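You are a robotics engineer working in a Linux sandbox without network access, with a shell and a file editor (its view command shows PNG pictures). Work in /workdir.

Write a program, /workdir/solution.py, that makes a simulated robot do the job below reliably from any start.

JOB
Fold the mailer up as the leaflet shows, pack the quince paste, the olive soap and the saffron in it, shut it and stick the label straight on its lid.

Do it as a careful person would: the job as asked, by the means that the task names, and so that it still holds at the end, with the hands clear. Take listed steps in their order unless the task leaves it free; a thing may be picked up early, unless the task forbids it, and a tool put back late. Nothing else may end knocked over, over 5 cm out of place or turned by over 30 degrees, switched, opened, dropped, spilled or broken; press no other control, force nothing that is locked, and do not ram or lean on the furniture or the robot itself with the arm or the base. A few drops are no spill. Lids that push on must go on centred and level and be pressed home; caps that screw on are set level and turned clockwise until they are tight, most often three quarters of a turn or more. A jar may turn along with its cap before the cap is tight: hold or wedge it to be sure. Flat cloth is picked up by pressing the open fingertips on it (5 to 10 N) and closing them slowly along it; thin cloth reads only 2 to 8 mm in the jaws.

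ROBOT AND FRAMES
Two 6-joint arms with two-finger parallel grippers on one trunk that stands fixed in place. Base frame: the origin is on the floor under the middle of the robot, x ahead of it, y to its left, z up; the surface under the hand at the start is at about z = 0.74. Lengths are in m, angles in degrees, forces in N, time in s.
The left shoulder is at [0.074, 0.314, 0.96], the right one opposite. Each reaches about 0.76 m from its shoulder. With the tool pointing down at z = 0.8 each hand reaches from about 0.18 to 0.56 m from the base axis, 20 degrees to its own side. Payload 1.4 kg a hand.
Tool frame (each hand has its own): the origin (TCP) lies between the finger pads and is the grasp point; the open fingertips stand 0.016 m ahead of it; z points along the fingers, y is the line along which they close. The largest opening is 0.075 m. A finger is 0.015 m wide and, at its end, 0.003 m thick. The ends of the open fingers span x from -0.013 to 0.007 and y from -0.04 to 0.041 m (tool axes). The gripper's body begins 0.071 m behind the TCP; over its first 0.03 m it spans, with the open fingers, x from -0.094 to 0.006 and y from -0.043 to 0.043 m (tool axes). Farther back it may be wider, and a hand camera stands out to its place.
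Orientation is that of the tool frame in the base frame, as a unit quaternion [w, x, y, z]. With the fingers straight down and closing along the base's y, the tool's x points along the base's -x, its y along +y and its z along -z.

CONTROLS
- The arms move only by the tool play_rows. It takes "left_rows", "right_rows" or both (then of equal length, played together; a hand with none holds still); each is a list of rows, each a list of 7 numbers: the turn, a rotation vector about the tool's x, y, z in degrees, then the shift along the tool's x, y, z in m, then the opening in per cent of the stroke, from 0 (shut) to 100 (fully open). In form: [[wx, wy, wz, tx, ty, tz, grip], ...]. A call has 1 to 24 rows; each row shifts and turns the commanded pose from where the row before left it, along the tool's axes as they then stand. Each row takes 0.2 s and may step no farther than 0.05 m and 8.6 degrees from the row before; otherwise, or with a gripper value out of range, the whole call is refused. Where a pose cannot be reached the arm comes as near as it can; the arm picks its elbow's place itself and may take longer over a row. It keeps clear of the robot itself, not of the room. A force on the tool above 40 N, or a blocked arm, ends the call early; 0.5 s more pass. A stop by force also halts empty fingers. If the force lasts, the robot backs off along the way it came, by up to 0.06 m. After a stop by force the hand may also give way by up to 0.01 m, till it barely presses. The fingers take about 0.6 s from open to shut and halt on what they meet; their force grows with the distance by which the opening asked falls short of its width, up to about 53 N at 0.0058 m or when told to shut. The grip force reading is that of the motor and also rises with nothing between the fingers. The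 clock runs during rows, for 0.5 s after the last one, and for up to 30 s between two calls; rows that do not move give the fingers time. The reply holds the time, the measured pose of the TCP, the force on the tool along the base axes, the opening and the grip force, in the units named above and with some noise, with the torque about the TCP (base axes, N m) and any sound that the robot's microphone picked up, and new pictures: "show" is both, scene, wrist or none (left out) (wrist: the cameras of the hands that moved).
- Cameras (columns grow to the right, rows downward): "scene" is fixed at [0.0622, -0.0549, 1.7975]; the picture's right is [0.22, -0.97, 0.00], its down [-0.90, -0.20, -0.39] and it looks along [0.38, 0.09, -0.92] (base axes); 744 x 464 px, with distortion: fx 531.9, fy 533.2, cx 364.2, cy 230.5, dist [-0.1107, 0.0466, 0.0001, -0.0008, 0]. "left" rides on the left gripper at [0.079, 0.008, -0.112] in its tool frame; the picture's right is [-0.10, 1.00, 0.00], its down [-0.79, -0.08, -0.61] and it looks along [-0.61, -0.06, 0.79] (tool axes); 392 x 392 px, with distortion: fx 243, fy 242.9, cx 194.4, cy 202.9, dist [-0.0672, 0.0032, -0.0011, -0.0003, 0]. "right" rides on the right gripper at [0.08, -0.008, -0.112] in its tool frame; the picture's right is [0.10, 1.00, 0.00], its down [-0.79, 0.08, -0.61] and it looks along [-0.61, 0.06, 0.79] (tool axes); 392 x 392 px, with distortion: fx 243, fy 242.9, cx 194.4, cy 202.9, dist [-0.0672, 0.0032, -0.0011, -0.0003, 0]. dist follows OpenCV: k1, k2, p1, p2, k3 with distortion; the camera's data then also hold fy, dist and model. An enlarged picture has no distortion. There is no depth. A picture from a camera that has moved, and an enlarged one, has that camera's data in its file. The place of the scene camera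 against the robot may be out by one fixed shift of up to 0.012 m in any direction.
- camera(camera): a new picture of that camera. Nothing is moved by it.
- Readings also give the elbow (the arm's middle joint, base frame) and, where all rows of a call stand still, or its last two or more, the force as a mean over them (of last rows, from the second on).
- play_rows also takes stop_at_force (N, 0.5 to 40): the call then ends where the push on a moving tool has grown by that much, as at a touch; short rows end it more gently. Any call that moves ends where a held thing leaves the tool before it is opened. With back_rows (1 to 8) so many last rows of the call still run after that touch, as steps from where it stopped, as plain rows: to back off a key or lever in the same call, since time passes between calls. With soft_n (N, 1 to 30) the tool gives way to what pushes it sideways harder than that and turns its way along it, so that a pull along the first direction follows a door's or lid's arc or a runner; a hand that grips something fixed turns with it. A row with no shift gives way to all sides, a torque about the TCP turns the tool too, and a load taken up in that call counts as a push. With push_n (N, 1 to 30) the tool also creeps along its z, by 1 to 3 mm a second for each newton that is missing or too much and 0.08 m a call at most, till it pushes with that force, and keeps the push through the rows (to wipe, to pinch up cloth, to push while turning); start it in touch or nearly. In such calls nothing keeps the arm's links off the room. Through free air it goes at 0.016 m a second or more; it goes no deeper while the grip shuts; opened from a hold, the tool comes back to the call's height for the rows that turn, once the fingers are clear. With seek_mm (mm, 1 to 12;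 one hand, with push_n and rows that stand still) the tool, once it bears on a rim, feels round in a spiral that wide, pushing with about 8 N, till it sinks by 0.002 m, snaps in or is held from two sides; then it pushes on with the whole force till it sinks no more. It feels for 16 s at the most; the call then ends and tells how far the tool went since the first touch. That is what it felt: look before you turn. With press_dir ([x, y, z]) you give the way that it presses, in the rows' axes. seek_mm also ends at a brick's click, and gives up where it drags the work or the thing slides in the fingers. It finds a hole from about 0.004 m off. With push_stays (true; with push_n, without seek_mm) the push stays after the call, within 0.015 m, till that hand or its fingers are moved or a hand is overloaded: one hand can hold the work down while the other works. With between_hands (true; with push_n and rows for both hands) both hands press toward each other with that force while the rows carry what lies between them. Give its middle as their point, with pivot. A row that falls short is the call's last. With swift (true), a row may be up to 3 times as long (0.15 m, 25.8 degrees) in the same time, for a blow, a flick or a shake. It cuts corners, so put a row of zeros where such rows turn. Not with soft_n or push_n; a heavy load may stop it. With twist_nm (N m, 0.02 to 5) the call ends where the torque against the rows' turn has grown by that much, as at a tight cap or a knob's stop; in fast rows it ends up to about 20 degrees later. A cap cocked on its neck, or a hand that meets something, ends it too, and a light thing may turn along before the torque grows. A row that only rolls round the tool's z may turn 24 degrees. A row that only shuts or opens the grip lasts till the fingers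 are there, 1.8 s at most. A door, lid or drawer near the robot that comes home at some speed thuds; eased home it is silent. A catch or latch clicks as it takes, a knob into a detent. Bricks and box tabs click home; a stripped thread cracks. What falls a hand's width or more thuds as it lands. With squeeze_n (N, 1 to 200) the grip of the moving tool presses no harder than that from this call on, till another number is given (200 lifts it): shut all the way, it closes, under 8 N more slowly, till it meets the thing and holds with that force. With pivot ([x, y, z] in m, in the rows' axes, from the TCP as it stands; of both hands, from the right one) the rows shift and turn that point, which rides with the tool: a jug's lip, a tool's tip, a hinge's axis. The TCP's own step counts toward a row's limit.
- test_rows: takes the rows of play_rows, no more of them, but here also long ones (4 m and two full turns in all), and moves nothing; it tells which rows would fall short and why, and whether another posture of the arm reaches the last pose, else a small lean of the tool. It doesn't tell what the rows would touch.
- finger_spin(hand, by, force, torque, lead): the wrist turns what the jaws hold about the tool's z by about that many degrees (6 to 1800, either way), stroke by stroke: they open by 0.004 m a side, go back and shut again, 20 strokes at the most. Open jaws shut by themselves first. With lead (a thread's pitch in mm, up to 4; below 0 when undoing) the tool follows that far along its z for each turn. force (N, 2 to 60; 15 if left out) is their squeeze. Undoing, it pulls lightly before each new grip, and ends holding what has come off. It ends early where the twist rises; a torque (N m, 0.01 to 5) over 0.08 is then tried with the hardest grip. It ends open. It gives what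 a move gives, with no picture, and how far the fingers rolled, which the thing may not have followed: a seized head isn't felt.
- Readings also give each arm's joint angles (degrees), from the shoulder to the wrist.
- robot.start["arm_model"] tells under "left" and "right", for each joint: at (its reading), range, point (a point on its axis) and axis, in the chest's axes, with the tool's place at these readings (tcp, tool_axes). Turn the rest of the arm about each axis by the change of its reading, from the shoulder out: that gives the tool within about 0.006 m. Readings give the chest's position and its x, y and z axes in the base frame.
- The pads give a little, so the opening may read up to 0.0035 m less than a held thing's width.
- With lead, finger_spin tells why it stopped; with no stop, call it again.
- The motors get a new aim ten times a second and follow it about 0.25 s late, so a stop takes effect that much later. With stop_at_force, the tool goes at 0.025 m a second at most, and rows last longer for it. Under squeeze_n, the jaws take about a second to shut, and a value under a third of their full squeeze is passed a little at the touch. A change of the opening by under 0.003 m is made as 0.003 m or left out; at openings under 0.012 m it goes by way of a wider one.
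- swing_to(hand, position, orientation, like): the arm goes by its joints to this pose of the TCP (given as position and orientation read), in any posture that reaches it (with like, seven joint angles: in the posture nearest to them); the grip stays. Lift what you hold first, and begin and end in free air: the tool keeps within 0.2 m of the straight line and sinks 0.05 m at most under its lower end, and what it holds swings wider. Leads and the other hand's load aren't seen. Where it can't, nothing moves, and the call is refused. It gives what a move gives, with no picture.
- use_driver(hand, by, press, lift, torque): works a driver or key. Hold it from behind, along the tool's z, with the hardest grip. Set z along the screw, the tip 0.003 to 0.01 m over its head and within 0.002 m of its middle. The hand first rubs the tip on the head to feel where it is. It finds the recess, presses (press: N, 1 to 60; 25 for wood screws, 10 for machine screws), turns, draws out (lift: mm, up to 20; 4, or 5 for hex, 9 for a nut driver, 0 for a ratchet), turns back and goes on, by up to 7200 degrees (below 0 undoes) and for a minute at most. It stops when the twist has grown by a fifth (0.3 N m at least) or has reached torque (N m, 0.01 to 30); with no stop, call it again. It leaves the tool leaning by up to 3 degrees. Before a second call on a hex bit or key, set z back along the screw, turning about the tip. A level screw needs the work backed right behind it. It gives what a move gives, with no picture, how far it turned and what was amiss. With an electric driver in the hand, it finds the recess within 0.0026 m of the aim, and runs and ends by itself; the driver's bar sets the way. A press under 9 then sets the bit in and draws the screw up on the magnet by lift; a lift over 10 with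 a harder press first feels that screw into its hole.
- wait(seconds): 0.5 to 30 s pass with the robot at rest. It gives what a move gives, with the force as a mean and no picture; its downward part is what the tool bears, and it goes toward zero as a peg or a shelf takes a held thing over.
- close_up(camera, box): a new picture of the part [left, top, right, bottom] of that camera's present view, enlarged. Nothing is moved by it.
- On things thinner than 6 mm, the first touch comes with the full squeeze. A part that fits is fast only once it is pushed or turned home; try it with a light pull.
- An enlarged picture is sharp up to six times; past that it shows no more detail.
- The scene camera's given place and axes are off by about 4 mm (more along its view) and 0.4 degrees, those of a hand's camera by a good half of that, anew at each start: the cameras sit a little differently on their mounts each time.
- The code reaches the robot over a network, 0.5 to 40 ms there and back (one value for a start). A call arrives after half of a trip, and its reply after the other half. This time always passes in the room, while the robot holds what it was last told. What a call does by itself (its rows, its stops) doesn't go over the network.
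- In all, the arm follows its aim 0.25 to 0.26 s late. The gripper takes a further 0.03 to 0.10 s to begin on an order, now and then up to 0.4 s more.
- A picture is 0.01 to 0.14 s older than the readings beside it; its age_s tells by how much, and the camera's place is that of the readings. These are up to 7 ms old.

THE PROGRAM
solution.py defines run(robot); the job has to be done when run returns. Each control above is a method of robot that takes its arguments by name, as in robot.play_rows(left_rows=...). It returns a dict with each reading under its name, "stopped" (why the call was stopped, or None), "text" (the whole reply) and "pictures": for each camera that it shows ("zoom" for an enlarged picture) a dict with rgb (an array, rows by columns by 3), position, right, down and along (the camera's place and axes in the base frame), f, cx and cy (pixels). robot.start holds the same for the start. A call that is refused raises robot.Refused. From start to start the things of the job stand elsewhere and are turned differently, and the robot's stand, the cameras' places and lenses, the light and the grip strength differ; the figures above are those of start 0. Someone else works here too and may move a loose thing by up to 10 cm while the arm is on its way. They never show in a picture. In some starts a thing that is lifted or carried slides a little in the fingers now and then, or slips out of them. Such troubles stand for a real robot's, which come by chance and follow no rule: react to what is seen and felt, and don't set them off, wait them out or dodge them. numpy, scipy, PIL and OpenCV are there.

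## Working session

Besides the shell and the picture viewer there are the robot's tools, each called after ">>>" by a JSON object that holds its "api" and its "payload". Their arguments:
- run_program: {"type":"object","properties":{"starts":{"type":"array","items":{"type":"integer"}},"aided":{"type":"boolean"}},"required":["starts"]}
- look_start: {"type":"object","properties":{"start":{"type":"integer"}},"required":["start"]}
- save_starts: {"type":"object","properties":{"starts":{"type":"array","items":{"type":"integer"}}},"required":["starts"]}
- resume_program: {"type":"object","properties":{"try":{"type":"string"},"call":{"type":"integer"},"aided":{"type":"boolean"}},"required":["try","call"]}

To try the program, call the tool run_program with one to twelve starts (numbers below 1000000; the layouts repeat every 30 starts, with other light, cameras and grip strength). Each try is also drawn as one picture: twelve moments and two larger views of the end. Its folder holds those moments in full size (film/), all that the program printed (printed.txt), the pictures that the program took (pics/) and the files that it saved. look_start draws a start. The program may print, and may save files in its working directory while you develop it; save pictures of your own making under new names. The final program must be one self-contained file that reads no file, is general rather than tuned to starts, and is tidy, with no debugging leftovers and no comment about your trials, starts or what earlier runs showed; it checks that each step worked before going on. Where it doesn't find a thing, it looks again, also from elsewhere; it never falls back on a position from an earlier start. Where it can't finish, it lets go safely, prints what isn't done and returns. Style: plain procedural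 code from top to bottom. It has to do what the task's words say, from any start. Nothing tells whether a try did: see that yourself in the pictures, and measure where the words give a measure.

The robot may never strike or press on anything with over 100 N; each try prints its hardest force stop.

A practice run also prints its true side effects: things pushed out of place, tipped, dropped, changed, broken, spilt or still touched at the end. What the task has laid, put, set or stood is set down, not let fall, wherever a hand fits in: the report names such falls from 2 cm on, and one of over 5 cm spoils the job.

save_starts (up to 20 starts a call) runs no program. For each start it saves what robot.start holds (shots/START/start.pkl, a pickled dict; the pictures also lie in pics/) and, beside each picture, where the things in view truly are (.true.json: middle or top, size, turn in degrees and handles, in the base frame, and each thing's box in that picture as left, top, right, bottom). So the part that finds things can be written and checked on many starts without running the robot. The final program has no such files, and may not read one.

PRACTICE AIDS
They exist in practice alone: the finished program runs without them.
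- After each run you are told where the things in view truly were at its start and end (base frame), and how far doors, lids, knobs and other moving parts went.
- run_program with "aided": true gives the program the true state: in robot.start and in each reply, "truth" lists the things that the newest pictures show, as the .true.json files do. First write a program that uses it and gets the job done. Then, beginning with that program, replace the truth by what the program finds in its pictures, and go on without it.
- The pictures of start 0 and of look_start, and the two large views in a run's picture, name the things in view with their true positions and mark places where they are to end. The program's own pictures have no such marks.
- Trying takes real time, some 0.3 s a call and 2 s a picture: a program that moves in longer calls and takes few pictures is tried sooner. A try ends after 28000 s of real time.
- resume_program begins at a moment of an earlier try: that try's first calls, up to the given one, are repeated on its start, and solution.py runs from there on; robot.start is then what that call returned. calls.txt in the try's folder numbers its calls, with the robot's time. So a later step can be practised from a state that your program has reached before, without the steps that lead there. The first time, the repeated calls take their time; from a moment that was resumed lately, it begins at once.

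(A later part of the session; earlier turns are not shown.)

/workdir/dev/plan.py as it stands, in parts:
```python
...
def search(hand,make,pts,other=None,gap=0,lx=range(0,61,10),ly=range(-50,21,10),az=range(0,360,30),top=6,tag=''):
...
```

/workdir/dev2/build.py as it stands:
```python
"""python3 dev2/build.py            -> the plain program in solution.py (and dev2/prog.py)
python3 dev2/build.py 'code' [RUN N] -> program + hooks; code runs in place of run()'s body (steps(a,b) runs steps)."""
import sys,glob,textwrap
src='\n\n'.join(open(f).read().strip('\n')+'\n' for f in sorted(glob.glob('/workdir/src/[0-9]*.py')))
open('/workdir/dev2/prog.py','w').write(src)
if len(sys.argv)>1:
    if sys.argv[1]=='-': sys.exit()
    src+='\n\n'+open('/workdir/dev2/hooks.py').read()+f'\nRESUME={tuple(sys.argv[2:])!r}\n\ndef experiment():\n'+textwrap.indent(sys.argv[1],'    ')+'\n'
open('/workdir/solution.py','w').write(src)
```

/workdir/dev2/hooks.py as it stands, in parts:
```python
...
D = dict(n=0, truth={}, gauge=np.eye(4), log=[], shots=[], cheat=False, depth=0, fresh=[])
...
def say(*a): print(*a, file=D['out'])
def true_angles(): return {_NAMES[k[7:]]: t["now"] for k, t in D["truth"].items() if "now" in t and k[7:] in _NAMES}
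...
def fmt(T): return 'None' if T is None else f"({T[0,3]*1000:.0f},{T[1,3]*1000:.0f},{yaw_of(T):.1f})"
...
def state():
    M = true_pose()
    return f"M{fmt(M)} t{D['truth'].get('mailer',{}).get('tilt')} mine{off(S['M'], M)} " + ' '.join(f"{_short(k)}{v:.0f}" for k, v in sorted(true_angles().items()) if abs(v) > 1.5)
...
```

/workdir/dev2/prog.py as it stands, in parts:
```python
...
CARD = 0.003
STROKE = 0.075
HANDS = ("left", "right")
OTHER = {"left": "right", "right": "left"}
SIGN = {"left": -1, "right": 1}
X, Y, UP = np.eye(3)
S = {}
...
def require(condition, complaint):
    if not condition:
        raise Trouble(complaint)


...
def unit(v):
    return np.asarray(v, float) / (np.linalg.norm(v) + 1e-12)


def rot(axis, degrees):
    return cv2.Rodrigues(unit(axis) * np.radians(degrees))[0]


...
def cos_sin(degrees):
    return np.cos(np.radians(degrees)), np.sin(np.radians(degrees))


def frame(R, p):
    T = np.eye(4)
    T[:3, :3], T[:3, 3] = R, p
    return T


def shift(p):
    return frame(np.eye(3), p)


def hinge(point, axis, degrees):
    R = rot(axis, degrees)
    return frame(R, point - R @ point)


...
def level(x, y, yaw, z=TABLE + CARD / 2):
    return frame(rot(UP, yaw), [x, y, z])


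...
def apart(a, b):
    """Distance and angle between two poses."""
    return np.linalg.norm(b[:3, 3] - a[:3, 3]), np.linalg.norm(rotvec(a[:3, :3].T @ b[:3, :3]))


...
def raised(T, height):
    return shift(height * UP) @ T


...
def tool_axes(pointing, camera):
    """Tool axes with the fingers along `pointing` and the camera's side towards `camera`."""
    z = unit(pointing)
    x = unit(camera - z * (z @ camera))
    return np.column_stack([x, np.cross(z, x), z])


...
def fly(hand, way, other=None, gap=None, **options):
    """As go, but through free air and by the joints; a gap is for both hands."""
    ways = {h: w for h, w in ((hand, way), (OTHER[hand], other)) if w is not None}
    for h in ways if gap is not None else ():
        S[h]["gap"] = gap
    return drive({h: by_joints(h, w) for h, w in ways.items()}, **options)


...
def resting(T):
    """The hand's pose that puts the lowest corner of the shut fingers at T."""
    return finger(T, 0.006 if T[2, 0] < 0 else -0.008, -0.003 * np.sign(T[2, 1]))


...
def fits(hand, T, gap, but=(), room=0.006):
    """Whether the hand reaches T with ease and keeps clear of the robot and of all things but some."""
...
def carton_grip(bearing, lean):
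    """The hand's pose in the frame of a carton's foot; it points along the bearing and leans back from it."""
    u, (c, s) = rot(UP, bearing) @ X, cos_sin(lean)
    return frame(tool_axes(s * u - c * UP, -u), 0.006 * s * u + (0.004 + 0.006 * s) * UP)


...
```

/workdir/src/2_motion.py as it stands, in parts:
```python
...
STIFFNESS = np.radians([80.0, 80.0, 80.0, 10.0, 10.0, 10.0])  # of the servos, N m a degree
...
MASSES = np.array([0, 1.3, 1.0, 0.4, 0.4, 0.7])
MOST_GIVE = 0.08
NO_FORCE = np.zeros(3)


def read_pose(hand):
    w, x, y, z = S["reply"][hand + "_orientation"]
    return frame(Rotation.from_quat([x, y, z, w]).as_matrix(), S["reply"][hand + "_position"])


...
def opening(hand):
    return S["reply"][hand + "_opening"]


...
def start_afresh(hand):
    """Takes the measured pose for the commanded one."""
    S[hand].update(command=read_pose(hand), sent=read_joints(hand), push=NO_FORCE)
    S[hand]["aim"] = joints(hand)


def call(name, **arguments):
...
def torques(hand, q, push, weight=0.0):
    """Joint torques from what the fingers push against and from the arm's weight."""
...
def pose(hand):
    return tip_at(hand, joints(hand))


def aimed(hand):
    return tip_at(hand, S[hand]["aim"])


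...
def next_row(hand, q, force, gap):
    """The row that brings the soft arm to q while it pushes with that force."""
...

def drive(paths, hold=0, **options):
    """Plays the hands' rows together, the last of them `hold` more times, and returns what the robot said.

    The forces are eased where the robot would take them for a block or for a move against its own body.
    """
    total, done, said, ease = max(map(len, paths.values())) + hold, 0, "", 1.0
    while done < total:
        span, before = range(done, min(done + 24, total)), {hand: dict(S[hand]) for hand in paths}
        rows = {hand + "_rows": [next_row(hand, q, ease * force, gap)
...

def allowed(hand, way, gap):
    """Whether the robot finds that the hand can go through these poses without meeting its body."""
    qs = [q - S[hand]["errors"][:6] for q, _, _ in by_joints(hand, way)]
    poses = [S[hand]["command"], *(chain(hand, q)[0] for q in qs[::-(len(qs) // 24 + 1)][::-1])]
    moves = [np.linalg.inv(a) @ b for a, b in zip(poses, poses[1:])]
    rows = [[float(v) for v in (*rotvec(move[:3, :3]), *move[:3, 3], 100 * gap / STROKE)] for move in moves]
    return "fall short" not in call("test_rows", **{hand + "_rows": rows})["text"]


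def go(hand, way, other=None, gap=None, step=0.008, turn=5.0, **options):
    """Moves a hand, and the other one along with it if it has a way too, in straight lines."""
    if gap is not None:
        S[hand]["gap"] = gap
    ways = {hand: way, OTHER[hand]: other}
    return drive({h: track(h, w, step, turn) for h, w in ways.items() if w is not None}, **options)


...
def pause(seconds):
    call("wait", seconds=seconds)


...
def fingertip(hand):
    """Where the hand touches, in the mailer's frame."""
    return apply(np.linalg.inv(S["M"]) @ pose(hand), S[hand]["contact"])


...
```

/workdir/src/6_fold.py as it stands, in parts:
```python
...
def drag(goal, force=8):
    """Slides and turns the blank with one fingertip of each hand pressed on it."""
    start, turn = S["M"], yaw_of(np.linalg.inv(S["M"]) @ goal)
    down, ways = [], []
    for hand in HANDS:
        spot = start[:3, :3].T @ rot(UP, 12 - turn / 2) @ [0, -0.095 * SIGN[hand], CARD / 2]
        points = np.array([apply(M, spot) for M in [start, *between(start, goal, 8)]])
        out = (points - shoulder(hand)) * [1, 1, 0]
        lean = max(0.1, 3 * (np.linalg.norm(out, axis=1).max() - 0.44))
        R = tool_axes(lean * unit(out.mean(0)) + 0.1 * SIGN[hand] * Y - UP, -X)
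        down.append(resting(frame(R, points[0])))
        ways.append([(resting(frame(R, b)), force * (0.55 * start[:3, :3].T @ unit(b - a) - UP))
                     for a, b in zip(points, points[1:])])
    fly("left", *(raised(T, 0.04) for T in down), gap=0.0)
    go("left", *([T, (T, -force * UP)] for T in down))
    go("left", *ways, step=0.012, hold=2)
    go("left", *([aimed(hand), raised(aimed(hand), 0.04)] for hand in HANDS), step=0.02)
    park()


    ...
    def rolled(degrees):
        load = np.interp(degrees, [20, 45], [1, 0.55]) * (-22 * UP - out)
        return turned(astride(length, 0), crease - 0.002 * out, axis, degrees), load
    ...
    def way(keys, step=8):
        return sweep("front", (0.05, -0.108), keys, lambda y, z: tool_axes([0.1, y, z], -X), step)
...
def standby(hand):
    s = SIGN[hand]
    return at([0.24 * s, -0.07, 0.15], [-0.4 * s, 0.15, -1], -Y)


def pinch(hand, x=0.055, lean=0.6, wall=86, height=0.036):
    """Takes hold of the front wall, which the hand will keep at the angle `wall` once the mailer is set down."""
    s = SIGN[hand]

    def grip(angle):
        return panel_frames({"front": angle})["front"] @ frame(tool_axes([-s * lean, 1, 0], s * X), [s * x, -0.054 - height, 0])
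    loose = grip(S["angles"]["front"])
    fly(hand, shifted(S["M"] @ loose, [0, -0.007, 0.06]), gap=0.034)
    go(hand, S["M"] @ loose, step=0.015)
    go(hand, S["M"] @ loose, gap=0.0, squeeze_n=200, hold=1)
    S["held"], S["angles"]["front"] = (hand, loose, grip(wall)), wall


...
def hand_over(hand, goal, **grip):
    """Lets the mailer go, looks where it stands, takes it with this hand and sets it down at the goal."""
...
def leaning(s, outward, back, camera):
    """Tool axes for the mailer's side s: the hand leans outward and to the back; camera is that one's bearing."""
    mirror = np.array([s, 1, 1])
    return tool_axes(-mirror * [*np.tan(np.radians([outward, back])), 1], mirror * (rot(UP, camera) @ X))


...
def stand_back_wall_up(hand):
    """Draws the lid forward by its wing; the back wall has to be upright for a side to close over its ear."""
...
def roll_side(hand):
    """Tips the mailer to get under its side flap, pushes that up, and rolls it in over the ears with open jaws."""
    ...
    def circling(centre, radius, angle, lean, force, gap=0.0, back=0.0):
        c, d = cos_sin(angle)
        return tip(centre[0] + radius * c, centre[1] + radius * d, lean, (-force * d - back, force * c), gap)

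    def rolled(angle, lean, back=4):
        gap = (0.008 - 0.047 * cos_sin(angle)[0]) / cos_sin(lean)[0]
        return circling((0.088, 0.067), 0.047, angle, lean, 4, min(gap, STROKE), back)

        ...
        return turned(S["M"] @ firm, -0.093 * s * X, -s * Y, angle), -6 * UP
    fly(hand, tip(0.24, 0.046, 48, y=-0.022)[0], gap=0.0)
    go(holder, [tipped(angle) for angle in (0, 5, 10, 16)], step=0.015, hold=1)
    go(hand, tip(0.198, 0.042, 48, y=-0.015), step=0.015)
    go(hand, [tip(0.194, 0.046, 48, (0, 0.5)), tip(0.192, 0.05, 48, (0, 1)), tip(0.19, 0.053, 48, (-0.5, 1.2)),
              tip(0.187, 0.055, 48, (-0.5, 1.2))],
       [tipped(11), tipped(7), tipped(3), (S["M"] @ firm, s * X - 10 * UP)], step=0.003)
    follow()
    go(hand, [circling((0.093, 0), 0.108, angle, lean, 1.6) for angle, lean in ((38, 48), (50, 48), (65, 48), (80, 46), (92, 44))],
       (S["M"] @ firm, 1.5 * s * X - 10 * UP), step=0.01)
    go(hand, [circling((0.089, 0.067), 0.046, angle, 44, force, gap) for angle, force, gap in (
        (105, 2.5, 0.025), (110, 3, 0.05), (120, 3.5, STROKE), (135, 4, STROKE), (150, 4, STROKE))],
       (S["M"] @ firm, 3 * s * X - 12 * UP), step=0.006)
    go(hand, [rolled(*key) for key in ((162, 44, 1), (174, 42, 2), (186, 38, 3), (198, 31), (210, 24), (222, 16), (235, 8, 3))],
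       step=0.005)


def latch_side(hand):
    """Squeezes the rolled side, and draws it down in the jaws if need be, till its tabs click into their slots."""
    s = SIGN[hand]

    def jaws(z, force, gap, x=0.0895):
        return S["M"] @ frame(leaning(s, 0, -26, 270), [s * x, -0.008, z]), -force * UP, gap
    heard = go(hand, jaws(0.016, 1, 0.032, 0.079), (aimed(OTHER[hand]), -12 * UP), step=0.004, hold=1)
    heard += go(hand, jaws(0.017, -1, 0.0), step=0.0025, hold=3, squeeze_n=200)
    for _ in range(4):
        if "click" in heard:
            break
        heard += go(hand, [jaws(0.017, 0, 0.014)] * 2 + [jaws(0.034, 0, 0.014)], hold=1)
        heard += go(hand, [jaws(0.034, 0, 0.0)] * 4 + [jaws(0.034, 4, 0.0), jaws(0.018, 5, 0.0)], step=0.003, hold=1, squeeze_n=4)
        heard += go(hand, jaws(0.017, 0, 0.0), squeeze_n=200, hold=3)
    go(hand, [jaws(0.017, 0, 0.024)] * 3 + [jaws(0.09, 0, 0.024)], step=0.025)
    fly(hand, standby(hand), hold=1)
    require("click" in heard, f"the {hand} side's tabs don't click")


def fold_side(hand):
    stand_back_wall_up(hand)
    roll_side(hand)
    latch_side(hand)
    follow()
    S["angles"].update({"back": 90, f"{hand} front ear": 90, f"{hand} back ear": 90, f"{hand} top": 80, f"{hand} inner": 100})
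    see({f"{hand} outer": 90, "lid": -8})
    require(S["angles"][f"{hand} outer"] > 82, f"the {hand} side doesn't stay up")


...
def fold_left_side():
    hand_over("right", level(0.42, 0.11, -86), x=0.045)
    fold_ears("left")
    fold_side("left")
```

```bash
cd /workdir; /tmp/s "" 16 200; /tmp/c "go2" "" 's/ LBE-?[0-9]+ LFE-?[0-9]+//; s/\|l p[^|]*//; s/M\(.*mine[^ ]*//' | sed -n 5,24p
```

```text
## runs/088_start6
.stand_back_wall_up(right) @358-364 395s M(417,150,-98.2) t0 mine[0.0,0.0,0.0] ba89 fr87 LBE-38 LFE-12 li-11 RBE92 RFE89 tu20
.roll_side(right) @364-388 415s M(412,145,-104.2) t11 mine[-9.1,0.3,6.2] ba83 fr93 LBE-38 LFE-11 LI2 LO2 li-11 RBE92 RFE89 RI67 RO64 RT25 tu20
0.023 0.03 57.0 [ 92. -10.  14.]  LBE-38 LFE-11 LI2 LO4 li-11 RBE92 RFE89 RI74 RO65 RT23 tu20
0.02 0.026 56.7 [92. -9. 13.]  LBE-38 LFE-11 LI2 LO3 li-11 RBE92 RFE89 RI74 RO65 RT23 tu20
0.018 0.022 56.7 [93. -9. 14.]  LBE-38 LFE-11 LI2 LO3 li-11 RBE92 RFE89 RI74 RO65 RT22 tu20
0.016 0.0185 56.7 [93. -9. 14.]  LBE-38 LFE-11 LI2 LO3 li-11 RBE92 RFE89 RI74 RO65 RT22 tu20
0.014 0.015 56.7 [93. -9. 14.]  LBE-38 LFE-11 LI2 LO3 li-11 RBE92 RFE89 RI74 RO64 RT22 tu20
0.012 0.012 56.7 [93. -9. 14.]  LBE-38 LFE-11 LI2 LO3 li-11 RBE92 RFE89 RI74 RO64 RT22 tu20
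0.011 0.009 56.7 [94. -8. 14.]  LBE-38 LFE-11 LI2 LO3 li-11 RBE92 RFE89 RI74 RO63 RT22 tu20
0.01 0.006 56.7 [94. -9. 13.]  LBE-38 LFE-11 LI2 LO3 li-11 RBE92 RFE89 RI75 RO63 RT22 tu20
== end @407 431s real 121s cpu 1s M(421,150,-99.2) t15 mine[-2.7,-7.0,1.2] ba84 fr92 LBE-38 LFE-11 LI2 LO3 li-11 RBE92 RFE89 RI75 RO63 RT22 tu20
376 407s go2:1862 |r p[81,-4,106] e[-7,2,8] F[0,0,3] g37 | ba89 fr85 LI2 li-11 RBE92 RFE90 RI13 RO90 RT15
378 408s go2:1862 |r p[82,-4,99] e[-10,1,10] F[0,1,3] g58 | ba89 fr85 LI2 li-11 RBE92 RFE91 RI14 RO90 RT20
380 409s go2:1862 |r p[88,-6,80] e[-5,-3,-2] F[2,-2,0] g74 | ba89 fr85 LI2 li-11 RBE92 RFE89 RO72 RT4
382 410s go2:1862 |r p[86,-7,70] e[-1,-4,-7] F[4,-3,1] g74 | ba89 fr85 LI2 li-11 RBE92 RFE89 RO67 RT6
384 411s go2:1862 |r p[84,-6,64] e[2,-3,-7] F[3,1,4] g75 | ba89 fr85 LI2 li-11 RBE92 RFE89 RO67 RT6
386 412s go2:1862 |r p[80,-5,64] e[3,-2,-1] F[3,1,5] g75 | ba89 fr85 LI2 li-11 RBE92 RFE89 RO71 RT5
388 415s go2:1862 |r p[95,-18,12] e[16,-10,-14] F[7,1,1] g61 | ba83 fr93 LI2 LO2 li-11 RBE92 RFE89 RI67 RO64 RT25
390 417s go2:1862 |r p[94,-10,16] e[16,-2,-10] F[8,-1,0] g57 | ba84 fr92 LI2 LO4 li-11 RBE92 RFE89 RI73 RO65 RT23
393 422s go2:1862 |r p[92,-10,14] e[12,-2,-9] F[0,2,3] g57 | ba84 fr92 LI2 LO4 li-11 RBE92 RFE89 RI74 RO65 RT23
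395 423s go2:1862 |r p[92,-9,13] e[11,-1,-7] F[-1,2,2] g57 | ba84 fr92 LI2 LO3 li-11 RBE92 RFE89 RI74 RO65 RT23
397 424s go2:1862 |r p[93,-9,14] e[9,-1,-4] F[-4,4,0] g57 | ba84 fr93 LI2 LO3 li-11 RBE92 RFE89 RI74 RO65 RT22
399 426s go2:1862 |r p[93,-9,14] e[7,-1,-2] F[-3,3,1] g57 | ba84 fr93 LI2 LO3 li-11 RBE92 RFE89 RI74 RO65 RT22
401 427s go2:1862 |r p[93,-9,14] e[6,-1,0] F[-3,3,2] g57 | ba84 fr93 LI2 LO3 li-11 RBE92 RFE89 RI74 RO64 RT22
403 429s go2:1862 |r p[93,-9,14] e[4,-1,2] F[-4,3,2] g57 | ba84 fr93 LI2 LO3 li-11 RBE92 RFE89 RI74 RO64 RT22
405 430s go2:1862 |r p[94,-8,14] e[3,0,3] F[-6,3,2] g57 | ba84 fr93 LI2 LO3 li-11 RBE92 RFE89 RI74 RO63 RT22
407 431s go2:1862 |r p[94,-9,13] e[3,-1,3] F[-4,2,3] g57 | ba84 fr92 LI2 LO3 li-11 RBE92 RFE89 RI75 RO63 RT22
```

```bash
cd /workdir; python3 - <<'E'
s=open('src/2_motion.py').read()
old=s[s.index('def drive('):s.index('def allowed(')]
new='''def missing_force(hand):
    """The further push that would bring the fingers to where they are aimed."""
    levers = np.array([torques(hand, S[hand]["aim"], direction) for direction in np.eye(3)])
    return np.linalg.solve(levers * np.radians(1 / STIFFNESS) @ levers.T, (aimed(hand) - pose(hand))[:3, 3])


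def drive(paths, hold=0, feel=None, **options):
    """Plays the hands' rows together, the last of them `hold` more times, and returns what the robot said.

    The forces are eased where the robot would take them for a block or for a move against its own body.
    The hand named by `feel` goes a few rows at a time and trims its force so as to stay on its way.
    """
    total, done, said, ease = max(map(len, paths.values())) + hold, 0, "", 1.0
    trim = dict.fromkeys(paths, NO_FORCE)
    while done < total:
        span, before = range(done, min(done + (3 if feel else 24), total)), {hand: dict(S[hand]) for hand in paths}
        rows = {hand + "_rows": [next_row(hand, q, ease * (force + trim[hand]), gap)
                                 for q, force, gap in (path[min(k, len(path) - 1)] for k in span)]
                for hand, path in paths.items()}
        verdict = call("test_rows", **rows)["text"]
        if "fall short" in verdict:
            for hand in paths:
                S[hand].update(before[hand])
            ease -= 0.15
            require(ease > 0.3, verdict)
            continue
        reply = call("play_rows", **rows, **options)
        said, stopped, done = said + reply["text"], reply["stopped"] or "", span.stop
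        on_course = all(apart(pose(hand), aimed(hand))[0] < 0.02 for hand in paths)
        if "held thing" in stopped and S["load"] not in paths or "blocked" in stopped and on_course and ease > 0.6:
            done = span.start + int(re.search(r"row (\\d+)", stopped).group(1)) - 1
            if "blocked" in stopped:
                total, ease = total + 2, ease - 0.15
            for hand in paths:
                S[hand]["command"] = read_pose(hand)
        elif stopped or "out of reach" in reply["text"]:
            for hand in paths:
                start_afresh(hand)
            raise (Slip if "held thing" in stopped else Trouble)(stopped or "a move fell short")
        elif feel:
            wanted = trim[feel] + 0.7 * missing_force(feel)
            trim[feel] = unit(wanted) * min(np.linalg.norm(wanted), MOST_TRIM)
    return said


'''
s=s.replace(old,new).replace("MOST_GIVE = 0.08\n","MOST_GIVE = 0.08\nMOST_TRIM = 3.0\n")
open('src/2_motion.py','w').write(s)
s=open('src/6_fold.py').read()
old=s[s.index('    go(hand, [circling((0.093, 0), 0.108'):s.index('def latch_side')]
new='''    rising = [circling((0.093, 0), 0.104, angle, lean, 1.2, gap)
              for angle, lean, gap in ((38, 48, 0), (50, 48, 0), (62, 48, 0), (72, 47, 0.03), (82, 45, 0.06), (92, 44, STROKE))]
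    over = [circling((0.089, 0.067), 0.04, angle, 44, force, STROKE) for angle, force in ((105, 2), (120, 3), (135, 3.5), (150, 4))]
    go(hand, rising + over, (S["M"] @ firm, 2 * s * X - 11 * UP), step=0.006, feel=hand)
    go(hand, [rolled(*key) for key in ((162, 44, 1), (174, 42, 2), (186, 38, 3), (198, 31), (210, 24), (222, 16), (235, 8, 3))],
       step=0.005)


'''
s=s.replace(old,new)
s=s.replace('''        gap = (0.008 - 0.047 * cos_sin(angle)[0]) / cos_sin(lean)[0]
        return circling((0.088, 0.067), 0.047, angle, lean, 4, min(gap, STROKE), back)''','''        radius = np.interp(angle, [160, 220], [0.04, 0.046])
        gap = (0.008 - radius * cos_sin(angle)[0]) / cos_sin(lean)[0]
        return circling((0.088, 0.067), radius, angle, lean, 4, min(gap, STROKE), back)''')
s=s.replace("def pinch(hand, x=0.055, lean=0.6, wall=86,","def pinch(hand, x=0.055, lean=0.6, wall=88,")
s=s.replace('hand_over("right", level(0.42, 0.11, -86), x=0.045)','hand_over("right", level(0.42, 0.11, -86), x=0.045, wall=90)')
open('src/6_fold.py','w').write(s)
E
cat > /tmp/e1.py <<'E'
hand="right"; s=1
stand_back_wall_up(hand)
holder, loose, firm = S["held"]; S["held"]=(holder, loose, hinge(-0.054 * Y, -X, 2) @ firm)
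roll_side(hand)
def jaws(z, force, gap):
    return S["M"] @ frame(leaning(s, 0, -26, 270), [s * (0.0947 - gap / 2), -0.008, z]), -force * UP, gap
go(hand, jaws(0.026, 1, 0.034), (aimed(OTHER[hand]), -12 * UP), step=0.004, hold=1, squeeze_n=8)
pause(3)
for z,g in ((0.023,0.030),(0.020,0.026),(0.018,0.022),(0.016,0.0185),(0.014,0.015),(0.012,0.012),(0.011,0.009),(0.010,0.006)):
    h=go(hand, jaws(z,1.5,g), step=0.002, hold=1)
    say(z,g,round(opening(hand)*1000,1),np.round(fingertip(hand)*1000),state()[-60:])
    if "click" in h: break
E
python3 dev2/build.py "$(cat /tmp/e1.py)" 086_start6 358 086_start2 421
```

```text
(no output)
```

>>> {"api": "resume_program", "payload": {"try": "086_start6", "call": 358, "aided": true}}

```text
start 6: the program ran to its end; ended at 430 s after 53 calls; force stops 0; side effects: parcel front is still touched; parcel right side is still touched; parcel right inner is still touched; picture: runs/089_start6/film.png
truly, at the start (base frame, m): mailer middle [0.375, 0.099, 0.741], turned -94.0 degrees; quince paste middle [0.376, 0.475, 0.749], turned 48.0 degrees; mailer inside top [0.379, 0.099, 0.743], turned -94.0 degrees; olive soap middle [0.537, 0.481, 0.749], turned 96.0 degrees; saffron middle [0.35, -0.19, 0.748], turned 175.0 degrees; label middle [0.565, -0.252, 0.815], turned -50.0 degrees; mailer right front ear middle [0.282, -0.008, 0.741], turned to -0.0 degrees (shut 90.0, open 0.0); mailer left inner wall middle [0.389, 0.296, 0.741], turned to 0.0 degrees (shut 90.0, open 0.0); mailer left wall top middle [0.387, 0.26, 0.741], turned to 0.0 degrees (shut 90.0, open 0.0); mailer right wall top middle [0.363, -0.062, 0.741], turned to 0.0 degrees (shut 90.0, open 0.0); mailer right outer wall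 middle [0.366, -0.027, 0.741], turned to -0.0 degrees (shut 90.0, open 0.0); mailer right inner wall middle [0.36, -0.098, 0.741], turned to 0.0 degrees (shut 90.0, open 0.0); mailer left outer wall middle [0.384, 0.225, 0.741], turned to -0.0 degrees (shut 90.0, open 0.0); mailer left front ear middle [0.298, 0.219, 0.741], turned to -0.0 degrees (shut 90.0, open 0.0); mailer front wall middle [0.289, 0.105, 0.741], turned to 0.0 degrees (shut 90.0, open 0.0); mailer left back ear middle [0.468, 0.206, 0.741], turned to 0.0 degrees (shut 90.0, open 0.0)
truly, at the end (base frame, m): mailer middle [0.427, 0.16, 0.741], turned -98.0 degrees; quince paste middle [0.389, 0.497, 0.749], turned 30.0 degrees; mailer inside top [0.431, 0.16, 0.743], turned -98.0 degrees; olive soap middle [0.537, 0.481, 0.749], turned 96.0 degrees; saffron middle [0.35, -0.19, 0.748], turned 175.0 degrees; label middle [0.565, -0.252, 0.815], turned -50.0 degrees; mailer right inner wall middle [0.417, 0.084, 0.775], turned to 63.1 degrees (shut 90.0, open 0.0); mailer right outer wall middle [0.415, 0.067, 0.774], turned to 89.1 degrees (shut 90.0, open 0.0); mailer right front ear middle [0.384, 0.075, 0.774], turned to 89.4 degrees (shut 90.0, open 0.0); mailer right wall top middle [0.415, 0.07, 0.806], turned to 98.1 degrees (shut 90.0, open 0.0); mailer right back ear middle [0.446, 0.067, 0.773], turned to 89.4 degrees (shut 90.0, open 0.0); mailer left front ear middle [0.382, 0.281, 0.772], turned to -12.8 degrees (shut 90.0, open 0.0); mailer front wall middle [0.372, 0.168, 0.774], turned to 87.3 degrees (shut 90.0, open 0.0); mailer left outer wall middle [0.444, 0.285, 0.742], turned to 0.7 degrees (shut 90.0, open 0.0); mailer back wall middle [0.481, 0.153, 0.774], turned to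 88.7 degrees (shut 90.0, open 0.0); mailer right lid wing middle [0.483, 0.046, 0.857], turned to -1.5 degrees (shut 90.0, open 0.0)
truly, parts that move: mailer right front ear turns from 90 (shut) to 0 (open) degrees: -0 at the start, -0 to 90.1 on the way, 89.4 at the end; mailer left inner wall turns from 90 (shut) to 0 (open) degrees: 0 at the start, 0 to 2.1 on the way, 2.1 at the end; mailer left wall top turns from 90 (shut) to 0 (open) degrees: 0 at the start, 0 to 2.9 on the way, 1.2 at the end; mailer right wall top turns from 90 (shut) to 0 (open) degrees: 0 at the start, 0 to 99.2 on the way, 98.1 at the end; mailer right outer wall turns from 90 (shut) to 0 (open) degrees: -0 at the start, -0 to 90.4 on the way, 89.1 at the end; mailer right inner wall turns from 90 (shut) to 0 (open) degrees: 0 at the start, 0 to 63.1 on the way, 63.1 at the end; mailer left outer wall turns from 90 (shut) to 0 (open) degrees: -0 at the start, -0 to 9.8 on the way, 0.7 at the end; mailer left front ear turns from 90 (shut) to 0 (open) degrees: -0 at the start, -12.9 to -0 on the way, -12.8 at the end
```

```bash
cd /workdir; /tmp/s "" 16 200; /tmp/c "roll_side" "" 's/ LBE-?[0-9]+ LFE-?[0-9]+//; s/\|l p[^|]*//; s/M\(.*mine[^ ]*//' | sed -n 4,24p
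```

```text
## runs/089_start6
.stand_back_wall_up(right) @358-364 395s M(417,150,-98.2) t0 mine[0.0,0.0,0.0] ba89 fr87 LBE-38 LFE-12 li-11 RBE92 RFE89 tu20
.roll_side(right) @364-392 416s M(417,154,-98.2) t0 mine[-0.5,-1.1,0.2] ba89 fr87 LBE-38 LFE-13 LI2 li-11 RBE92 RFE90 RI46 RO90 RT99 tu20
0.023 0.03 28.3 [78.  1. 25.] fr87 LBE-38 LFE-13 LI2 li-11 RBE91 RFE90 RI57 RO90 RT99 tu20
0.02 0.026 26.2 [80.  1. 24.] fr87 LBE-38 LFE-13 LI2 li-11 RBE91 RFE90 RI59 RO90 RT99 tu20
0.018 0.022 24.1 [81.  2. 25.] fr87 LBE-38 LFE-13 LI2 li-11 RBE90 RFE90 RI62 RO90 RT98 tu20
0.016 0.0185 24.1 [82.  3. 25.] fr87 LBE-38 LFE-13 LI2 li-11 RBE90 RFE90 RI62 RO90 RT98 tu20
0.014 0.015 24.1 [82.  3. 25.] fr87 LBE-38 LFE-13 LI2 li-11 RBE90 RFE89 RI63 RO89 RT98 tu20
0.012 0.012 23.8 [83.  3. 24.] fr87 LBE-38 LFE-13 LI2 li-11 RBE90 RFE89 RI63 RO89 RT98 tu20
0.011 0.009 23.8 [83.  4. 25.] fr87 LBE-38 LFE-13 LI2 li-11 RBE90 RFE89 RI63 RO89 RT98 tu20
0.01 0.006 23.8 [82.  3. 24.] fr87 LBE-38 LFE-13 LI2 li-11 RBE89 RFE89 RI63 RO89 RT98 tu20
== end @411 430s real 108s cpu 1s M(417,154,-98.2) t0 mine[-0.5,-1.1,0.2] ba89 fr87 LBE-38 LFE-13 LI2 li-11 RBE89 RFE89 RI63 RO89 RT98 tu20
372 403s :1445 |r p[186,-7,59] e[-1,1,4] F[3,0,-1] g0 | ba89 fr88 LI2 li-11 RBE92 RFE89 RI8 RO29 RT9
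374 404s :1452 |r p[178,-4,68] e[-1,3,6] F[4,-3,-2] g0 | ba89 fr88 LI2 li-11 RBE92 RFE89 RI10 RO35 RT10
376 405s :1452 |r p[167,-5,73] e[-1,3,1] F[1,3,-4] g0 | ba89 fr88 LI2 li-11 RBE92 RFE89 RI9 RO41 RT9
378 406s :1452 |r p[155,-7,81] e[0,1,-1] F[2,-2,-1] g0 | ba89 fr88 LI2 li-11 RBE92 RFE89 RI6 RO50 RT8
380 407s :1452 |r p[141,-8,92] e[-1,0,0] F[1,1,-3] g0 | ba89 fr88 LI2 li-11 RBE92 RFE89 RI6 RO60 RT7
382 408s :1452 |r p[130,-6,85] e[-2,-2,-1] F[2,-1,2] g45 | ba89 fr88 LI2 li-11 RBE92 RFE89 RI6 RO76 RT6
384 409s :1452 |r p[122,-5,78] e[1,-2,-2] F[5,-2,1] g70 | ba89 fr88 LI2 li-11 RBE92 RFE89 RI5 RO86 RT6
386 410s :1452 |r p[107,-3,80] e[1,0,-1] F[4,-2,1] g74 | ba89 fr88 LI2 li-11 RBE92 RFE90 RI10 RO90 RT12
388 412s :1452 |r p[93,-2,72] e[1,1,-2] F[5,-2,3] g74 | ba89 fr88 LI2 li-11 RBE92 RFE90 RI13 RO90 RT30
390 413s :1452 |r p[83,-3,61] e[1,1,0] F[7,-2,4] g74 | ba89 fr88 LI2 li-11 RBE92 RFE90 RI13 RO90 RT51
392 416s :1453 |r p[77,4,30] e[-2,12,3] F[4,-2,2] g34 | ba89 fr87 LI2 li-11 RBE92 RFE90 RI46 RO90 RT99
```

```bash
cd /workdir; cat > /tmp/e1.py <<'E'
hand="right"; s=1
stand_back_wall_up(hand)
holder, loose, firm = S["held"]; S["held"]=(holder, loose, hinge(-0.054 * Y, -X, 2) @ firm)
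roll_side(hand)
def jaws(z, force, gap, lean=-4):
    R=leaning(s, lean, -26, 270)
    return S["M"] @ frame(R, [s * (0.0947 - gap / 2 - 0.035*np.tan(np.radians(lean))), -0.008, z]), np.array([-s,0,-force]), gap
go(hand, jaws(0.016, 1, 0.036), (aimed(OTHER[hand]), -12 * UP), step=0.004, hold=1, squeeze_n=14)
say(round(opening(hand)*1000,1),np.round(fingertip(hand)*1000),state()[-60:])
pause(4)
for z,f,g in ((0.013,1,0.032),(0.013,0,0.028),(0.014,-1,0.025),(0.015,-1,0.022),(0.016,-1,0.019),(0.016,-1,0.016),(0.015,1,0.016),(0.012,3,0.016),(0.010,3,0.0125),(0.010,3,0.009),(0.008,3,0.006)):
    h=go(hand, jaws(z,f,g), step=0.002, hold=1)
    say(z,g,round(opening(hand)*1000,1),np.round(fingertip(hand)*1000),np.round(S['reply'][hand+'_grasp_force']),state()[-30:])
    if "click" in h: break
E
python3 dev2/build.py "$(cat /tmp/e1.py)" 086_start6 358 086_start2 421
```

```text
(no output)
```

>>> {"api": "resume_program", "payload": {"try": "086_start6", "call": 358, "aided": true}}

```text
start 6: the program ran to its end; ended at 435 s after 59 calls; force stops 0; side effects: parcel front is still touched; parcel right side is still touched; parcel right inner is still touched; picture: runs/090_start6/film.png
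truly, at the start (base frame, m): mailer middle [0.375, 0.099, 0.741], turned -94.0 degrees; quince paste middle [0.376, 0.475, 0.749], turned 48.0 degrees; mailer inside top [0.379, 0.099, 0.743], turned -94.0 degrees; olive soap middle [0.537, 0.481, 0.749], turned 96.0 degrees; saffron middle [0.35, -0.19, 0.748], turned 175.0 degrees; label middle [0.565, -0.252, 0.815], turned -50.0 degrees; mailer right front ear middle [0.282, -0.008, 0.741], turned to -0.0 degrees (shut 90.0, open 0.0); mailer left inner wall middle [0.389, 0.296, 0.741], turned to 0.0 degrees (shut 90.0, open 0.0); mailer left wall top middle [0.387, 0.26, 0.741], turned to 0.0 degrees (shut 90.0, open 0.0); mailer right wall top middle [0.363, -0.062, 0.741], turned to 0.0 degrees (shut 90.0, open 0.0); mailer right outer wall middle [0.366, -0.027, 0.741], turned to -0.0 degrees (shut 90.0, open 0.0); mailer right inner wall middle [0.36, -0.098, 0.741], turned to 0.0 degrees (shut 90.0, open 0.0); mailer left outer wall middle [0.384, 0.225, 0.741], turned to -0.0 degrees (shut 90.0, open 0.0); mailer left front ear middle [0.298, 0.219, 0.741], turned to -0.0 degrees (shut 90.0, open 0.0); mailer front wall middle [0.289, 0.105, 0.741], turned to 0.0 degrees (shut 90.0, open 0.0); mailer left back ear middle [0.468, 0.206, 0.741], turned to 0.0 degrees (shut 90.0, open 0.0)
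truly, at the end (base frame, m): mailer middle [0.427, 0.159, 0.741], turned -98.0 degrees; quince paste middle [0.389, 0.497, 0.749], turned 30.0 degrees; mailer inside top [0.431, 0.158, 0.743], turned -98.0 degrees; olive soap middle [0.537, 0.481, 0.749], turned 96.0 degrees; saffron middle [0.35, -0.19, 0.748], turned 175.0 degrees; label middle [0.565, -0.252, 0.815], turned -50.0 degrees; mailer right inner wall middle [0.416, 0.081, 0.776], turned to 83.7 degrees (shut 90.0, open 0.0); mailer right outer wall middle [0.414, 0.067, 0.774], turned to 90.4 degrees (shut 90.0, open 0.0); mailer right front ear middle [0.383, 0.074, 0.774], turned to 90.2 degrees (shut 90.0, open 0.0); mailer right wall top middle [0.415, 0.07, 0.807], turned to 82.1 degrees (shut 90.0, open 0.0); mailer right back ear middle [0.445, 0.066, 0.773], turned to 90.8 degrees (shut 90.0, open 0.0); mailer left front ear middle [0.382, 0.279, 0.772], turned to -12.6 degrees (shut 90.0, open 0.0); mailer front wall middle [0.372, 0.166, 0.774], turned to 87.3 degrees (shut 90.0, open 0.0); mailer left outer wall middle [0.444, 0.284, 0.742], turned to 0.7 degrees (shut 90.0, open 0.0); mailer back wall middle [0.481, 0.151, 0.774], turned to 89.1 degrees (shut 90.0, open 0.0); mailer right lid wing middle [0.482, 0.044, 0.857], turned to -1.5 degrees (shut 90.0, open 0.0)
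truly, parts that move: mailer right front ear turns from 90 (shut) to 0 (open) degrees: -0 at the start, -0 to 90.2 on the way, 90.2 at the end; mailer left inner wall turns from 90 (shut) to 0 (open) degrees: 0 at the start, 0 to 2.2 on the way, 2.2 at the end; mailer left wall top turns from 90 (shut) to 0 (open) degrees: 0 at the start, 0 to 3 on the way, 1.2 at the end; mailer right wall top turns from 90 (shut) to 0 (open) degrees: 0 at the start, 0 to 99.2 on the way, 82.1 at the end; mailer right outer wall turns from 90 (shut) to 0 (open) degrees: -0 at the start, -0 to 90.4 on the way, 90.4 at the end; mailer right inner wall turns from 90 (shut) to 0 (open) degrees: 0 at the start, 0 to 83.7 on the way, 83.7 at the end; mailer left outer wall turns from 90 (shut) to 0 (open) degrees: -0 at the start, -0 to 10 on the way, 0.7 at the end; mailer left front ear turns from 90 (shut) to 0 (open) degrees: -0 at the start, -13.1 to -0 on the way, -12.6 at the end
```

```bash
cd /workdir; /tmp/s "" 16 200
```

```text
## runs/090_start6
.stand_back_wall_up(right) @358-364 395s M(417,150,-98.2) t0 mine[0.0,0.0,0.0] ba89 fr87 LBE-38 LFE-12 li-11 RBE92 RFE89 tu20
.roll_side(right) @364-392 416s M(417,153,-98.2) t0 mine[0.2,-1.5,0.0] ba89 fr87 LBE-38 LFE-13 LI2 li-11 RBE92 RFE90 RI45 RO90 RT99 tu20
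34.3 [76.  3. 26.] fr87 LBE-38 LFE-13 LI2 li-11 RBE92 RFE90 RI50 RO90 RT99 tu20
0.013 0.032 31.5 [77.  3. 23.] 1.0 BE91 RFE90 RI56 RO90 RT99 tu20
0.013 0.028 27.3 [80.  3. 22.] 7.0 BE91 RFE90 RI62 RO90 RT98 tu20
0.014 0.025 26.2 [81.  4. 22.] 11.0 BE91 RFE90 RI66 RO90 RT94 tu20
0.015 0.022 25.2 [82.  4. 22.] 13.0 BE91 RFE90 RI71 RO90 RT91 tu20
0.016 0.019 24.5 [81.  3. 22.] 10.0 BE91 RFE90 RI73 RO90 RT89 tu20
0.016 0.016 23.4 [82.  4. 22.] 11.0 BE91 RFE90 RI77 RO90 RT86 tu20
0.015 0.016 23.1 [82.  2. 21.] 10.0 BE91 RFE90 RI78 RO90 RT86 tu20
0.012 0.016 23.1 [81.  3. 20.] 10.0 BE91 RFE90 RI78 RO90 RT86 tu20
0.01 0.0125 22.0 [82.  3. 21.] 11.0 BE91 RFE90 RI82 RO90 RT83 tu20
0.01 0.009 21.7 [82.  3. 21.] 9.0 BE91 RFE90 RI83 RO90 RT82 tu20
0.008 0.006 21.7 [82.  4. 22.] 9.0 BE91 RFE90 RI84 RO90 RT82 tu20
== end @417 435s real 117s cpu 1s M(417,153,-98.2) t0 mine[0.2,-1.5,0.0] ba89 fr87 LBE-38 LFE-13 LI2 li-11 RBE91 RFE90 RI84 RO90 RT82 tu20
```

```bash
cd /workdir; cat > /tmp/e1.py <<'E'
hand="right"; s=1
stand_back_wall_up(hand)
holder, loose, firm = S["held"]; S["held"]=(holder, loose, hinge(-0.054 * Y, -X, 2) @ firm)
roll_side(hand)
def jaws(z, force, gap, lean=0):
    R=leaning(s, lean, -26, 270)
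    return S["M"] @ frame(R, [s * (0.0947 - gap / 2 - 0.05*np.tan(np.radians(max(lean,-7)))), -0.008, z]), np.array([-s,0,-force]), gap
go(hand, jaws(0.014, 2, 0.037), (aimed(OTHER[hand]), -12 * UP), step=0.004, hold=1, squeeze_n=200)
say(round(opening(hand)*1000,1),np.round(fingertip(hand)*1000),state()[-60:])
pause(3)
for z,f,g,l in ((0.012,2,0.032,0),(0.014,0,0.024,0),(0.015,-1,0.018,0),(0.015,-1,0.013,0),(0.015,0,0.013,-3),(0.015,0,0.013,-6),(0.015,0,0.013,-9),(0.015,0,0.013,-12),(0.015,0,0.013,-15),(0.015,0,0.013,-9),(0.015,0,0.013,-4),(0.015,0,0.013,0)):
    h=go(hand, jaws(z,f,g,l), step=0.002, turn=0.7, hold=1)
    say(z,g,l,round(opening(hand)*1000,1),np.round(fingertip(hand)*1000),np.round(S['reply'][hand+'_grasp_force']),[true_angles()['right '+k] for k in ('outer','top','inner')])
    if "click" in h: break
E
python3 dev2/build.py "$(cat /tmp/e1.py)" 086_start6 358 086_start2 421
```

```text
(no output)
```

>>> {"api": "resume_program", "payload": {"try": "086_start6", "call": 358, "aided": true}}

```text
start 6: the program ran to its end; ended at 426 s after 45 calls; force stops 0; side effects: parcel front is still touched; parcel right side is still touched; picture: runs/091_start6/film.png
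truly, at the start (base frame, m): mailer middle [0.375, 0.099, 0.741], turned -94.0 degrees; quince paste middle [0.376, 0.475, 0.749], turned 48.0 degrees; mailer inside top [0.379, 0.099, 0.743], turned -94.0 degrees; olive soap middle [0.537, 0.481, 0.749], turned 96.0 degrees; saffron middle [0.35, -0.19, 0.748], turned 175.0 degrees; label middle [0.565, -0.252, 0.815], turned -50.0 degrees; mailer right front ear middle [0.282, -0.008, 0.741], turned to -0.0 degrees (shut 90.0, open 0.0); mailer left inner wall middle [0.389, 0.296, 0.741], turned to 0.0 degrees (shut 90.0, open 0.0); mailer left wall top middle [0.387, 0.26, 0.741], turned to 0.0 degrees (shut 90.0, open 0.0); mailer right wall top middle [0.363, -0.062, 0.741], turned to 0.0 degrees (shut 90.0, open 0.0); mailer right outer wall middle [0.366, -0.027, 0.741], turned to -0.0 degrees (shut 90.0, open 0.0); mailer right inner wall middle [0.36, -0.098, 0.741], turned to 0.0 degrees (shut 90.0, open 0.0); mailer left outer wall middle [0.384, 0.225, 0.741], turned to -0.0 degrees (shut 90.0, open 0.0); mailer left front ear middle [0.298, 0.219, 0.741], turned to -0.0 degrees (shut 90.0, open 0.0); mailer front wall middle [0.289, 0.105, 0.741], turned to 0.0 degrees (shut 90.0, open 0.0); mailer left back ear middle [0.468, 0.206, 0.741], turned to 0.0 degrees (shut 90.0, open 0.0)
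truly, at the end (base frame, m): mailer middle [0.426, 0.159, 0.742], turned -98.0 degrees; quince paste middle [0.389, 0.497, 0.749], turned 30.0 degrees; mailer inside top [0.43, 0.159, 0.743], turned -98.0 degrees; olive soap middle [0.537, 0.481, 0.749], turned 96.0 degrees; saffron middle [0.35, -0.19, 0.748], turned 175.0 degrees; label middle [0.565, -0.252, 0.815], turned -50.0 degrees; mailer right inner wall middle [0.415, 0.074, 0.776], turned to 98.8 degrees (shut 90.0, open 0.0); mailer right outer wall middle [0.414, 0.067, 0.775], turned to 89.6 degrees (shut 90.0, open 0.0); mailer right front ear middle [0.383, 0.074, 0.774], turned to 89.5 degrees (shut 90.0, open 0.0); mailer right wall top middle [0.414, 0.07, 0.808], turned to 80.5 degrees (shut 90.0, open 0.0); mailer right back ear middle [0.445, 0.066, 0.774], turned to 89.5 degrees (shut 90.0, open 0.0); mailer left front ear middle [0.382, 0.28, 0.772], turned to -12.5 degrees (shut 90.0, open 0.0); mailer front wall middle [0.371, 0.167, 0.774], turned to 87.5 degrees (shut 90.0, open 0.0); mailer left outer wall middle [0.443, 0.284, 0.742], turned to 0.7 degrees (shut 90.0, open 0.0); mailer back wall middle [0.48, 0.152, 0.774], turned to 89.0 degrees (shut 90.0, open 0.0); mailer right lid wing middle [0.481, 0.045, 0.858], turned to -1.5 degrees (shut 90.0, open 0.0)
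truly, parts that move: mailer right front ear turns from 90 (shut) to 0 (open) degrees: -0 at the start, -0 to 90.1 on the way, 89.5 at the end; mailer left inner wall turns from 90 (shut) to 0 (open) degrees: 0 at the start, 0 to 2.2 on the way, 2.2 at the end; mailer left wall top turns from 90 (shut) to 0 (open) degrees: 0 at the start, 0 to 3 on the way, 1.3 at the end; mailer right wall top turns from 90 (shut) to 0 (open) degrees: 0 at the start, 0 to 99.2 on the way, 80.5 at the end; mailer right outer wall turns from 90 (shut) to 0 (open) degrees: -0 at the start, -0 to 90.4 on the way, 89.6 at the end; mailer right inner wall turns from 90 (shut) to 0 (open) degrees: 0 at the start, 0 to 98.8 on the way, 98.8 at the end; mailer left outer wall turns from 90 (shut) to 0 (open) degrees: -0 at the start, -0 to 9.9 on the way, 0.7 at the end; mailer left front ear turns from 90 (shut) to 0 (open) degrees: -0 at the start, -12.9 to -0 on the way, -12.5 at the end
```

```bash
cd /workdir; /tmp/s "" 16 200
```

```text
## runs/091_start6
.stand_back_wall_up(right) @358-364 395s M(417,150,-98.2) t0 mine[0.0,0.0,0.0] ba89 fr87 LBE-38 LFE-12 li-11 RBE92 RFE89 tu20
.roll_side(right) @364-392 416s M(417,154,-98.2) t0 mine[0.7,-1.6,0.2] ba89 fr88 LBE-38 LFE-12 LI2 li-11 RBE92 RFE90 RI45 RO90 RT99 tu20
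37.8 [74. -0. 20.] fr87 LBE-38 LFE-12 LI2 li-11 RBE92 RFE90 RI51 RO90 RT99 tu20
0.012 0.032 0 30.8 [77. -2. 15.] 1.0 [90.3, 99.1, 59.5]
0.014 0.024 0 24.8 [81. -2. 15.] 8.0 [90.0, 87.8, 75.9]
0.015 0.018 0 18.5 [85. -2. 17.] 0.0 [89.6, 80.5, 98.8]
== end @403 426s real 101s cpu 1s M(416,153,-98.2) t0 mine[-0.4,-0.7,0.2] ba89 fr88 LBE-38 LFE-12 LI2 li-11 RBE90 RFE90 RI99 RO90 RT80 tu20
```

```bash
cd /workdir; python3 - <<'E'
s=open('src/6_fold.py').read()
old=s[s.index('def latch_side'):s.index('def fold_side')]
new='''def latch_side(hand):
    """Shuts the jaws on the rolled side bit by bit, till its tabs slide over the floor and click into their slots."""
    s = SIGN[hand]

    def jaws(z, force, gap):
        return S["M"] @ frame(leaning(s, 0, -26, 270), [s * (0.0947 - gap / 2), -0.008, z]), -s * X - force * UP, gap
    go(hand, jaws(0.014, 2, 0.037), (aimed(OTHER[hand]), -12 * UP), step=0.004, hold=1, squeeze_n=200)
    pause(3)
    shutting = np.arange(0.0305, 0.011, -0.0031)
    for force, gap in [*((-0.5, g) for g in shutting), *((5, g + 0.0015) for g in shutting[:1:-1]),
                       *((2, g + 0.0015) for g in shutting[3:])]:
        if "click" in go(hand, jaws(0.015, force, gap), hold=1):
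            break
    free = jaws(0.017, 0, 0.026)[0] @ shift([0, 0, 0])
    go(hand, [(free, NO_FORCE, 0.026)] * 2 + [raised(free, 0.075)], step=0.025)
    fly(hand, standby(hand), hold=1)


'''
new=new.replace('''    free = jaws(0.017, 0, 0.026)[0] @ shift([0, 0, 0])
    go(hand, [(free, NO_FORCE, 0.026)] * 2 + [raised(free, 0.075)], step=0.025)''','''    free = jaws(0.017, 0, 0.011)[0]
    go(hand, [(free, NO_FORCE, 0.026)] * 3 + [raised(free, 0.075)], step=0.025)''')
s=s.replace(old,new)
s=s.replace('''    down, ways = [], []
    for hand in HANDS:
        spot = start[:3, :3].T @ rot(UP, 12 - turn / 2) @ [0, -0.095 * SIGN[hand], CARD / 2]''','''    ahead, down, ways = np.clip(0.38 - min(start[0, 3], goal[0, 3]), 0, 0.05), [], []
    for hand in HANDS:
        spot = start[:3, :3].T @ rot(UP, 12 - turn / 2) @ [ahead, -0.095 * SIGN[hand], CARD / 2]''')
open('src/6_fold.py','w').write(s)
E
cut -c1-200 runs/086_start25/log.txt | tail -n +4
cat > /tmp/e2.py <<'E'
name="quince paste"; C,size=S["things"][name]; hand="left"
say(fmt(C), S[hand]["errors"][6:9]*1000)
D['out'],keep=open('/dev/null','w'),D['out']
out=[]
for b in (0,180):
  for skew in (0,25,-25):
    row=''
    for lean in (-20,0,20,40):
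        T=C@carton_grip(b+skew,lean); way=[raised(T,h) for h in (0.12,0.06,0)]
        try: ok=allowed(hand,way,0.066)
        except Trouble: ok=None
        row+=f" {lean}:{ok},{int(all(fits(hand,T,0.066,[name]) for T in way))}"
    out.append(f"grip b{b} skew{skew}"+row)
for x in (-0.04,-0.03,0):
  for roll in (0,60,-60,90,-90):
    row=''
    for lean in (0,-0.25,-0.5,-0.8):
        T=resting(frame(tool_axes(lean*X-UP,rot(UP,roll)@-X),C[:3,3]+[x,0,0.018 if x==0 else 0.008])); way=[shift(0.04*X+0.08*UP)@T,raised(T,0.025),T]
        try: ok=allowed(hand,way,0.0)
        except Trouble: ok=None
        row+=f" {lean}:{ok},{int(all(fits(hand,T,0.0,[name]) for T in way))}"
    out.append(f"push x{x} roll{roll}"+row)
D['out']=keep
say('\n'.join(out).replace('True','Y').replace('False','n').replace('None','-'))
E
python3 dev2/build.py "$(cat /tmp/e2.py)" 086_start25 81
```

```text
== 1 clear_table @36 44s real 61s cpu 4s
.find(label) @36-38 44s (525,-226,-73.3) off[-1.5,0.3,0.1]
.find(olive soap) @38-40 44s (445,321,21.5) off[0.0,-1.0,1.8]
.find(quince paste) @40-42 44s (219,319,83.7) off[2.8,0.8,-180.0]
.find(saffron) @42-44 44s (381,-239,12.6) off[0.4,0.9,-0.0]
.pick(olive soap,left,0,20,0) @47-57 58s True (447,324,18.7) in box[-182.4,230.7,77.0] z0.861 t0
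.find(olive soap) @69-71 67s (380,491,31.0) off[-2.3,-2.8,0.3]
.find(quince paste) @71-79 77s (212,317,82.4) off[6.1,-5.7,178.8]
.find(saffron) @79-81 77s (381,-239,12.6) off[0.4,0.9,-0.0]
  ?? 83 ['set_aside:1016', 'wrapper:1778', 'shove:969'] left hand would fall short: row 10..(row 10: the arm would meet the robot's body; short by 0.047 m and 1.0 degrees; another posture of the arm r
  ?? 85 ['set_aside:1016', 'wrapper:1778', 'shove:969'] left hand would fall short: row 10..(row 10: the arm would meet the robot's body; short by 0.004 m and 0.0 degrees; another posture of the arm r
  ?? 87 ['set_aside:1016', 'wrapper:1778', 'shove:969'] left hand would fall short: row 12..(row 12: the arm would meet the robot's body; short by 0.009 m and 0.0 degrees; another posture of the arm r
  ?? 89 ['set_aside:1016', 'wrapper:1778', 'shove:969'] left hand would fall short: row 10..(row 10: the arm would meet the robot's body; short by 0.016 m and 3.0 degrees; another posture of the arm r
  ?? 91 ['set_aside:1016', 'wrapper:1778', 'shove:969'] left hand would fall short: row 10..(row 10: the arm would meet the robot's body; short by 0.024 m and 5.0 degrees; another posture of the arm r
  ?? 93 ['set_aside:1016', 'wrapper:1778', 'shove:969'] left hand would fall short: row 10..(row 10: the arm would meet the robot's body; short by 0.004 m and 0.0 degrees; another posture of the arm r
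  ?? 95 ['set_aside:1016', 'wrapper:1778', 'shove:969'] left hand would fall short: row 12..(row 12: the arm would meet the robot's body; short by 0.009 m and 0.0 degrees; another posture of the arm r
  ?? 97 ['set_aside:1016', 'wrapper:1778', 'shove:969'] left hand would fall short: row 11..(row 11: the arm would meet the robot's body; short by 0.039 m and 0.0 degrees; another posture of the arm r
.shove(quince paste) @81-97 77s False (218,322,-96.3) in box[-301.3,35.0,-38.0] z0.749 t0
TROUBLE no hand gets at the quince paste ['clear_table:1038']
== end @102 87s real 133s cpu 12s M(347,47,-58.3) t0 mine[-0.0,0.0,-0.0] 
```

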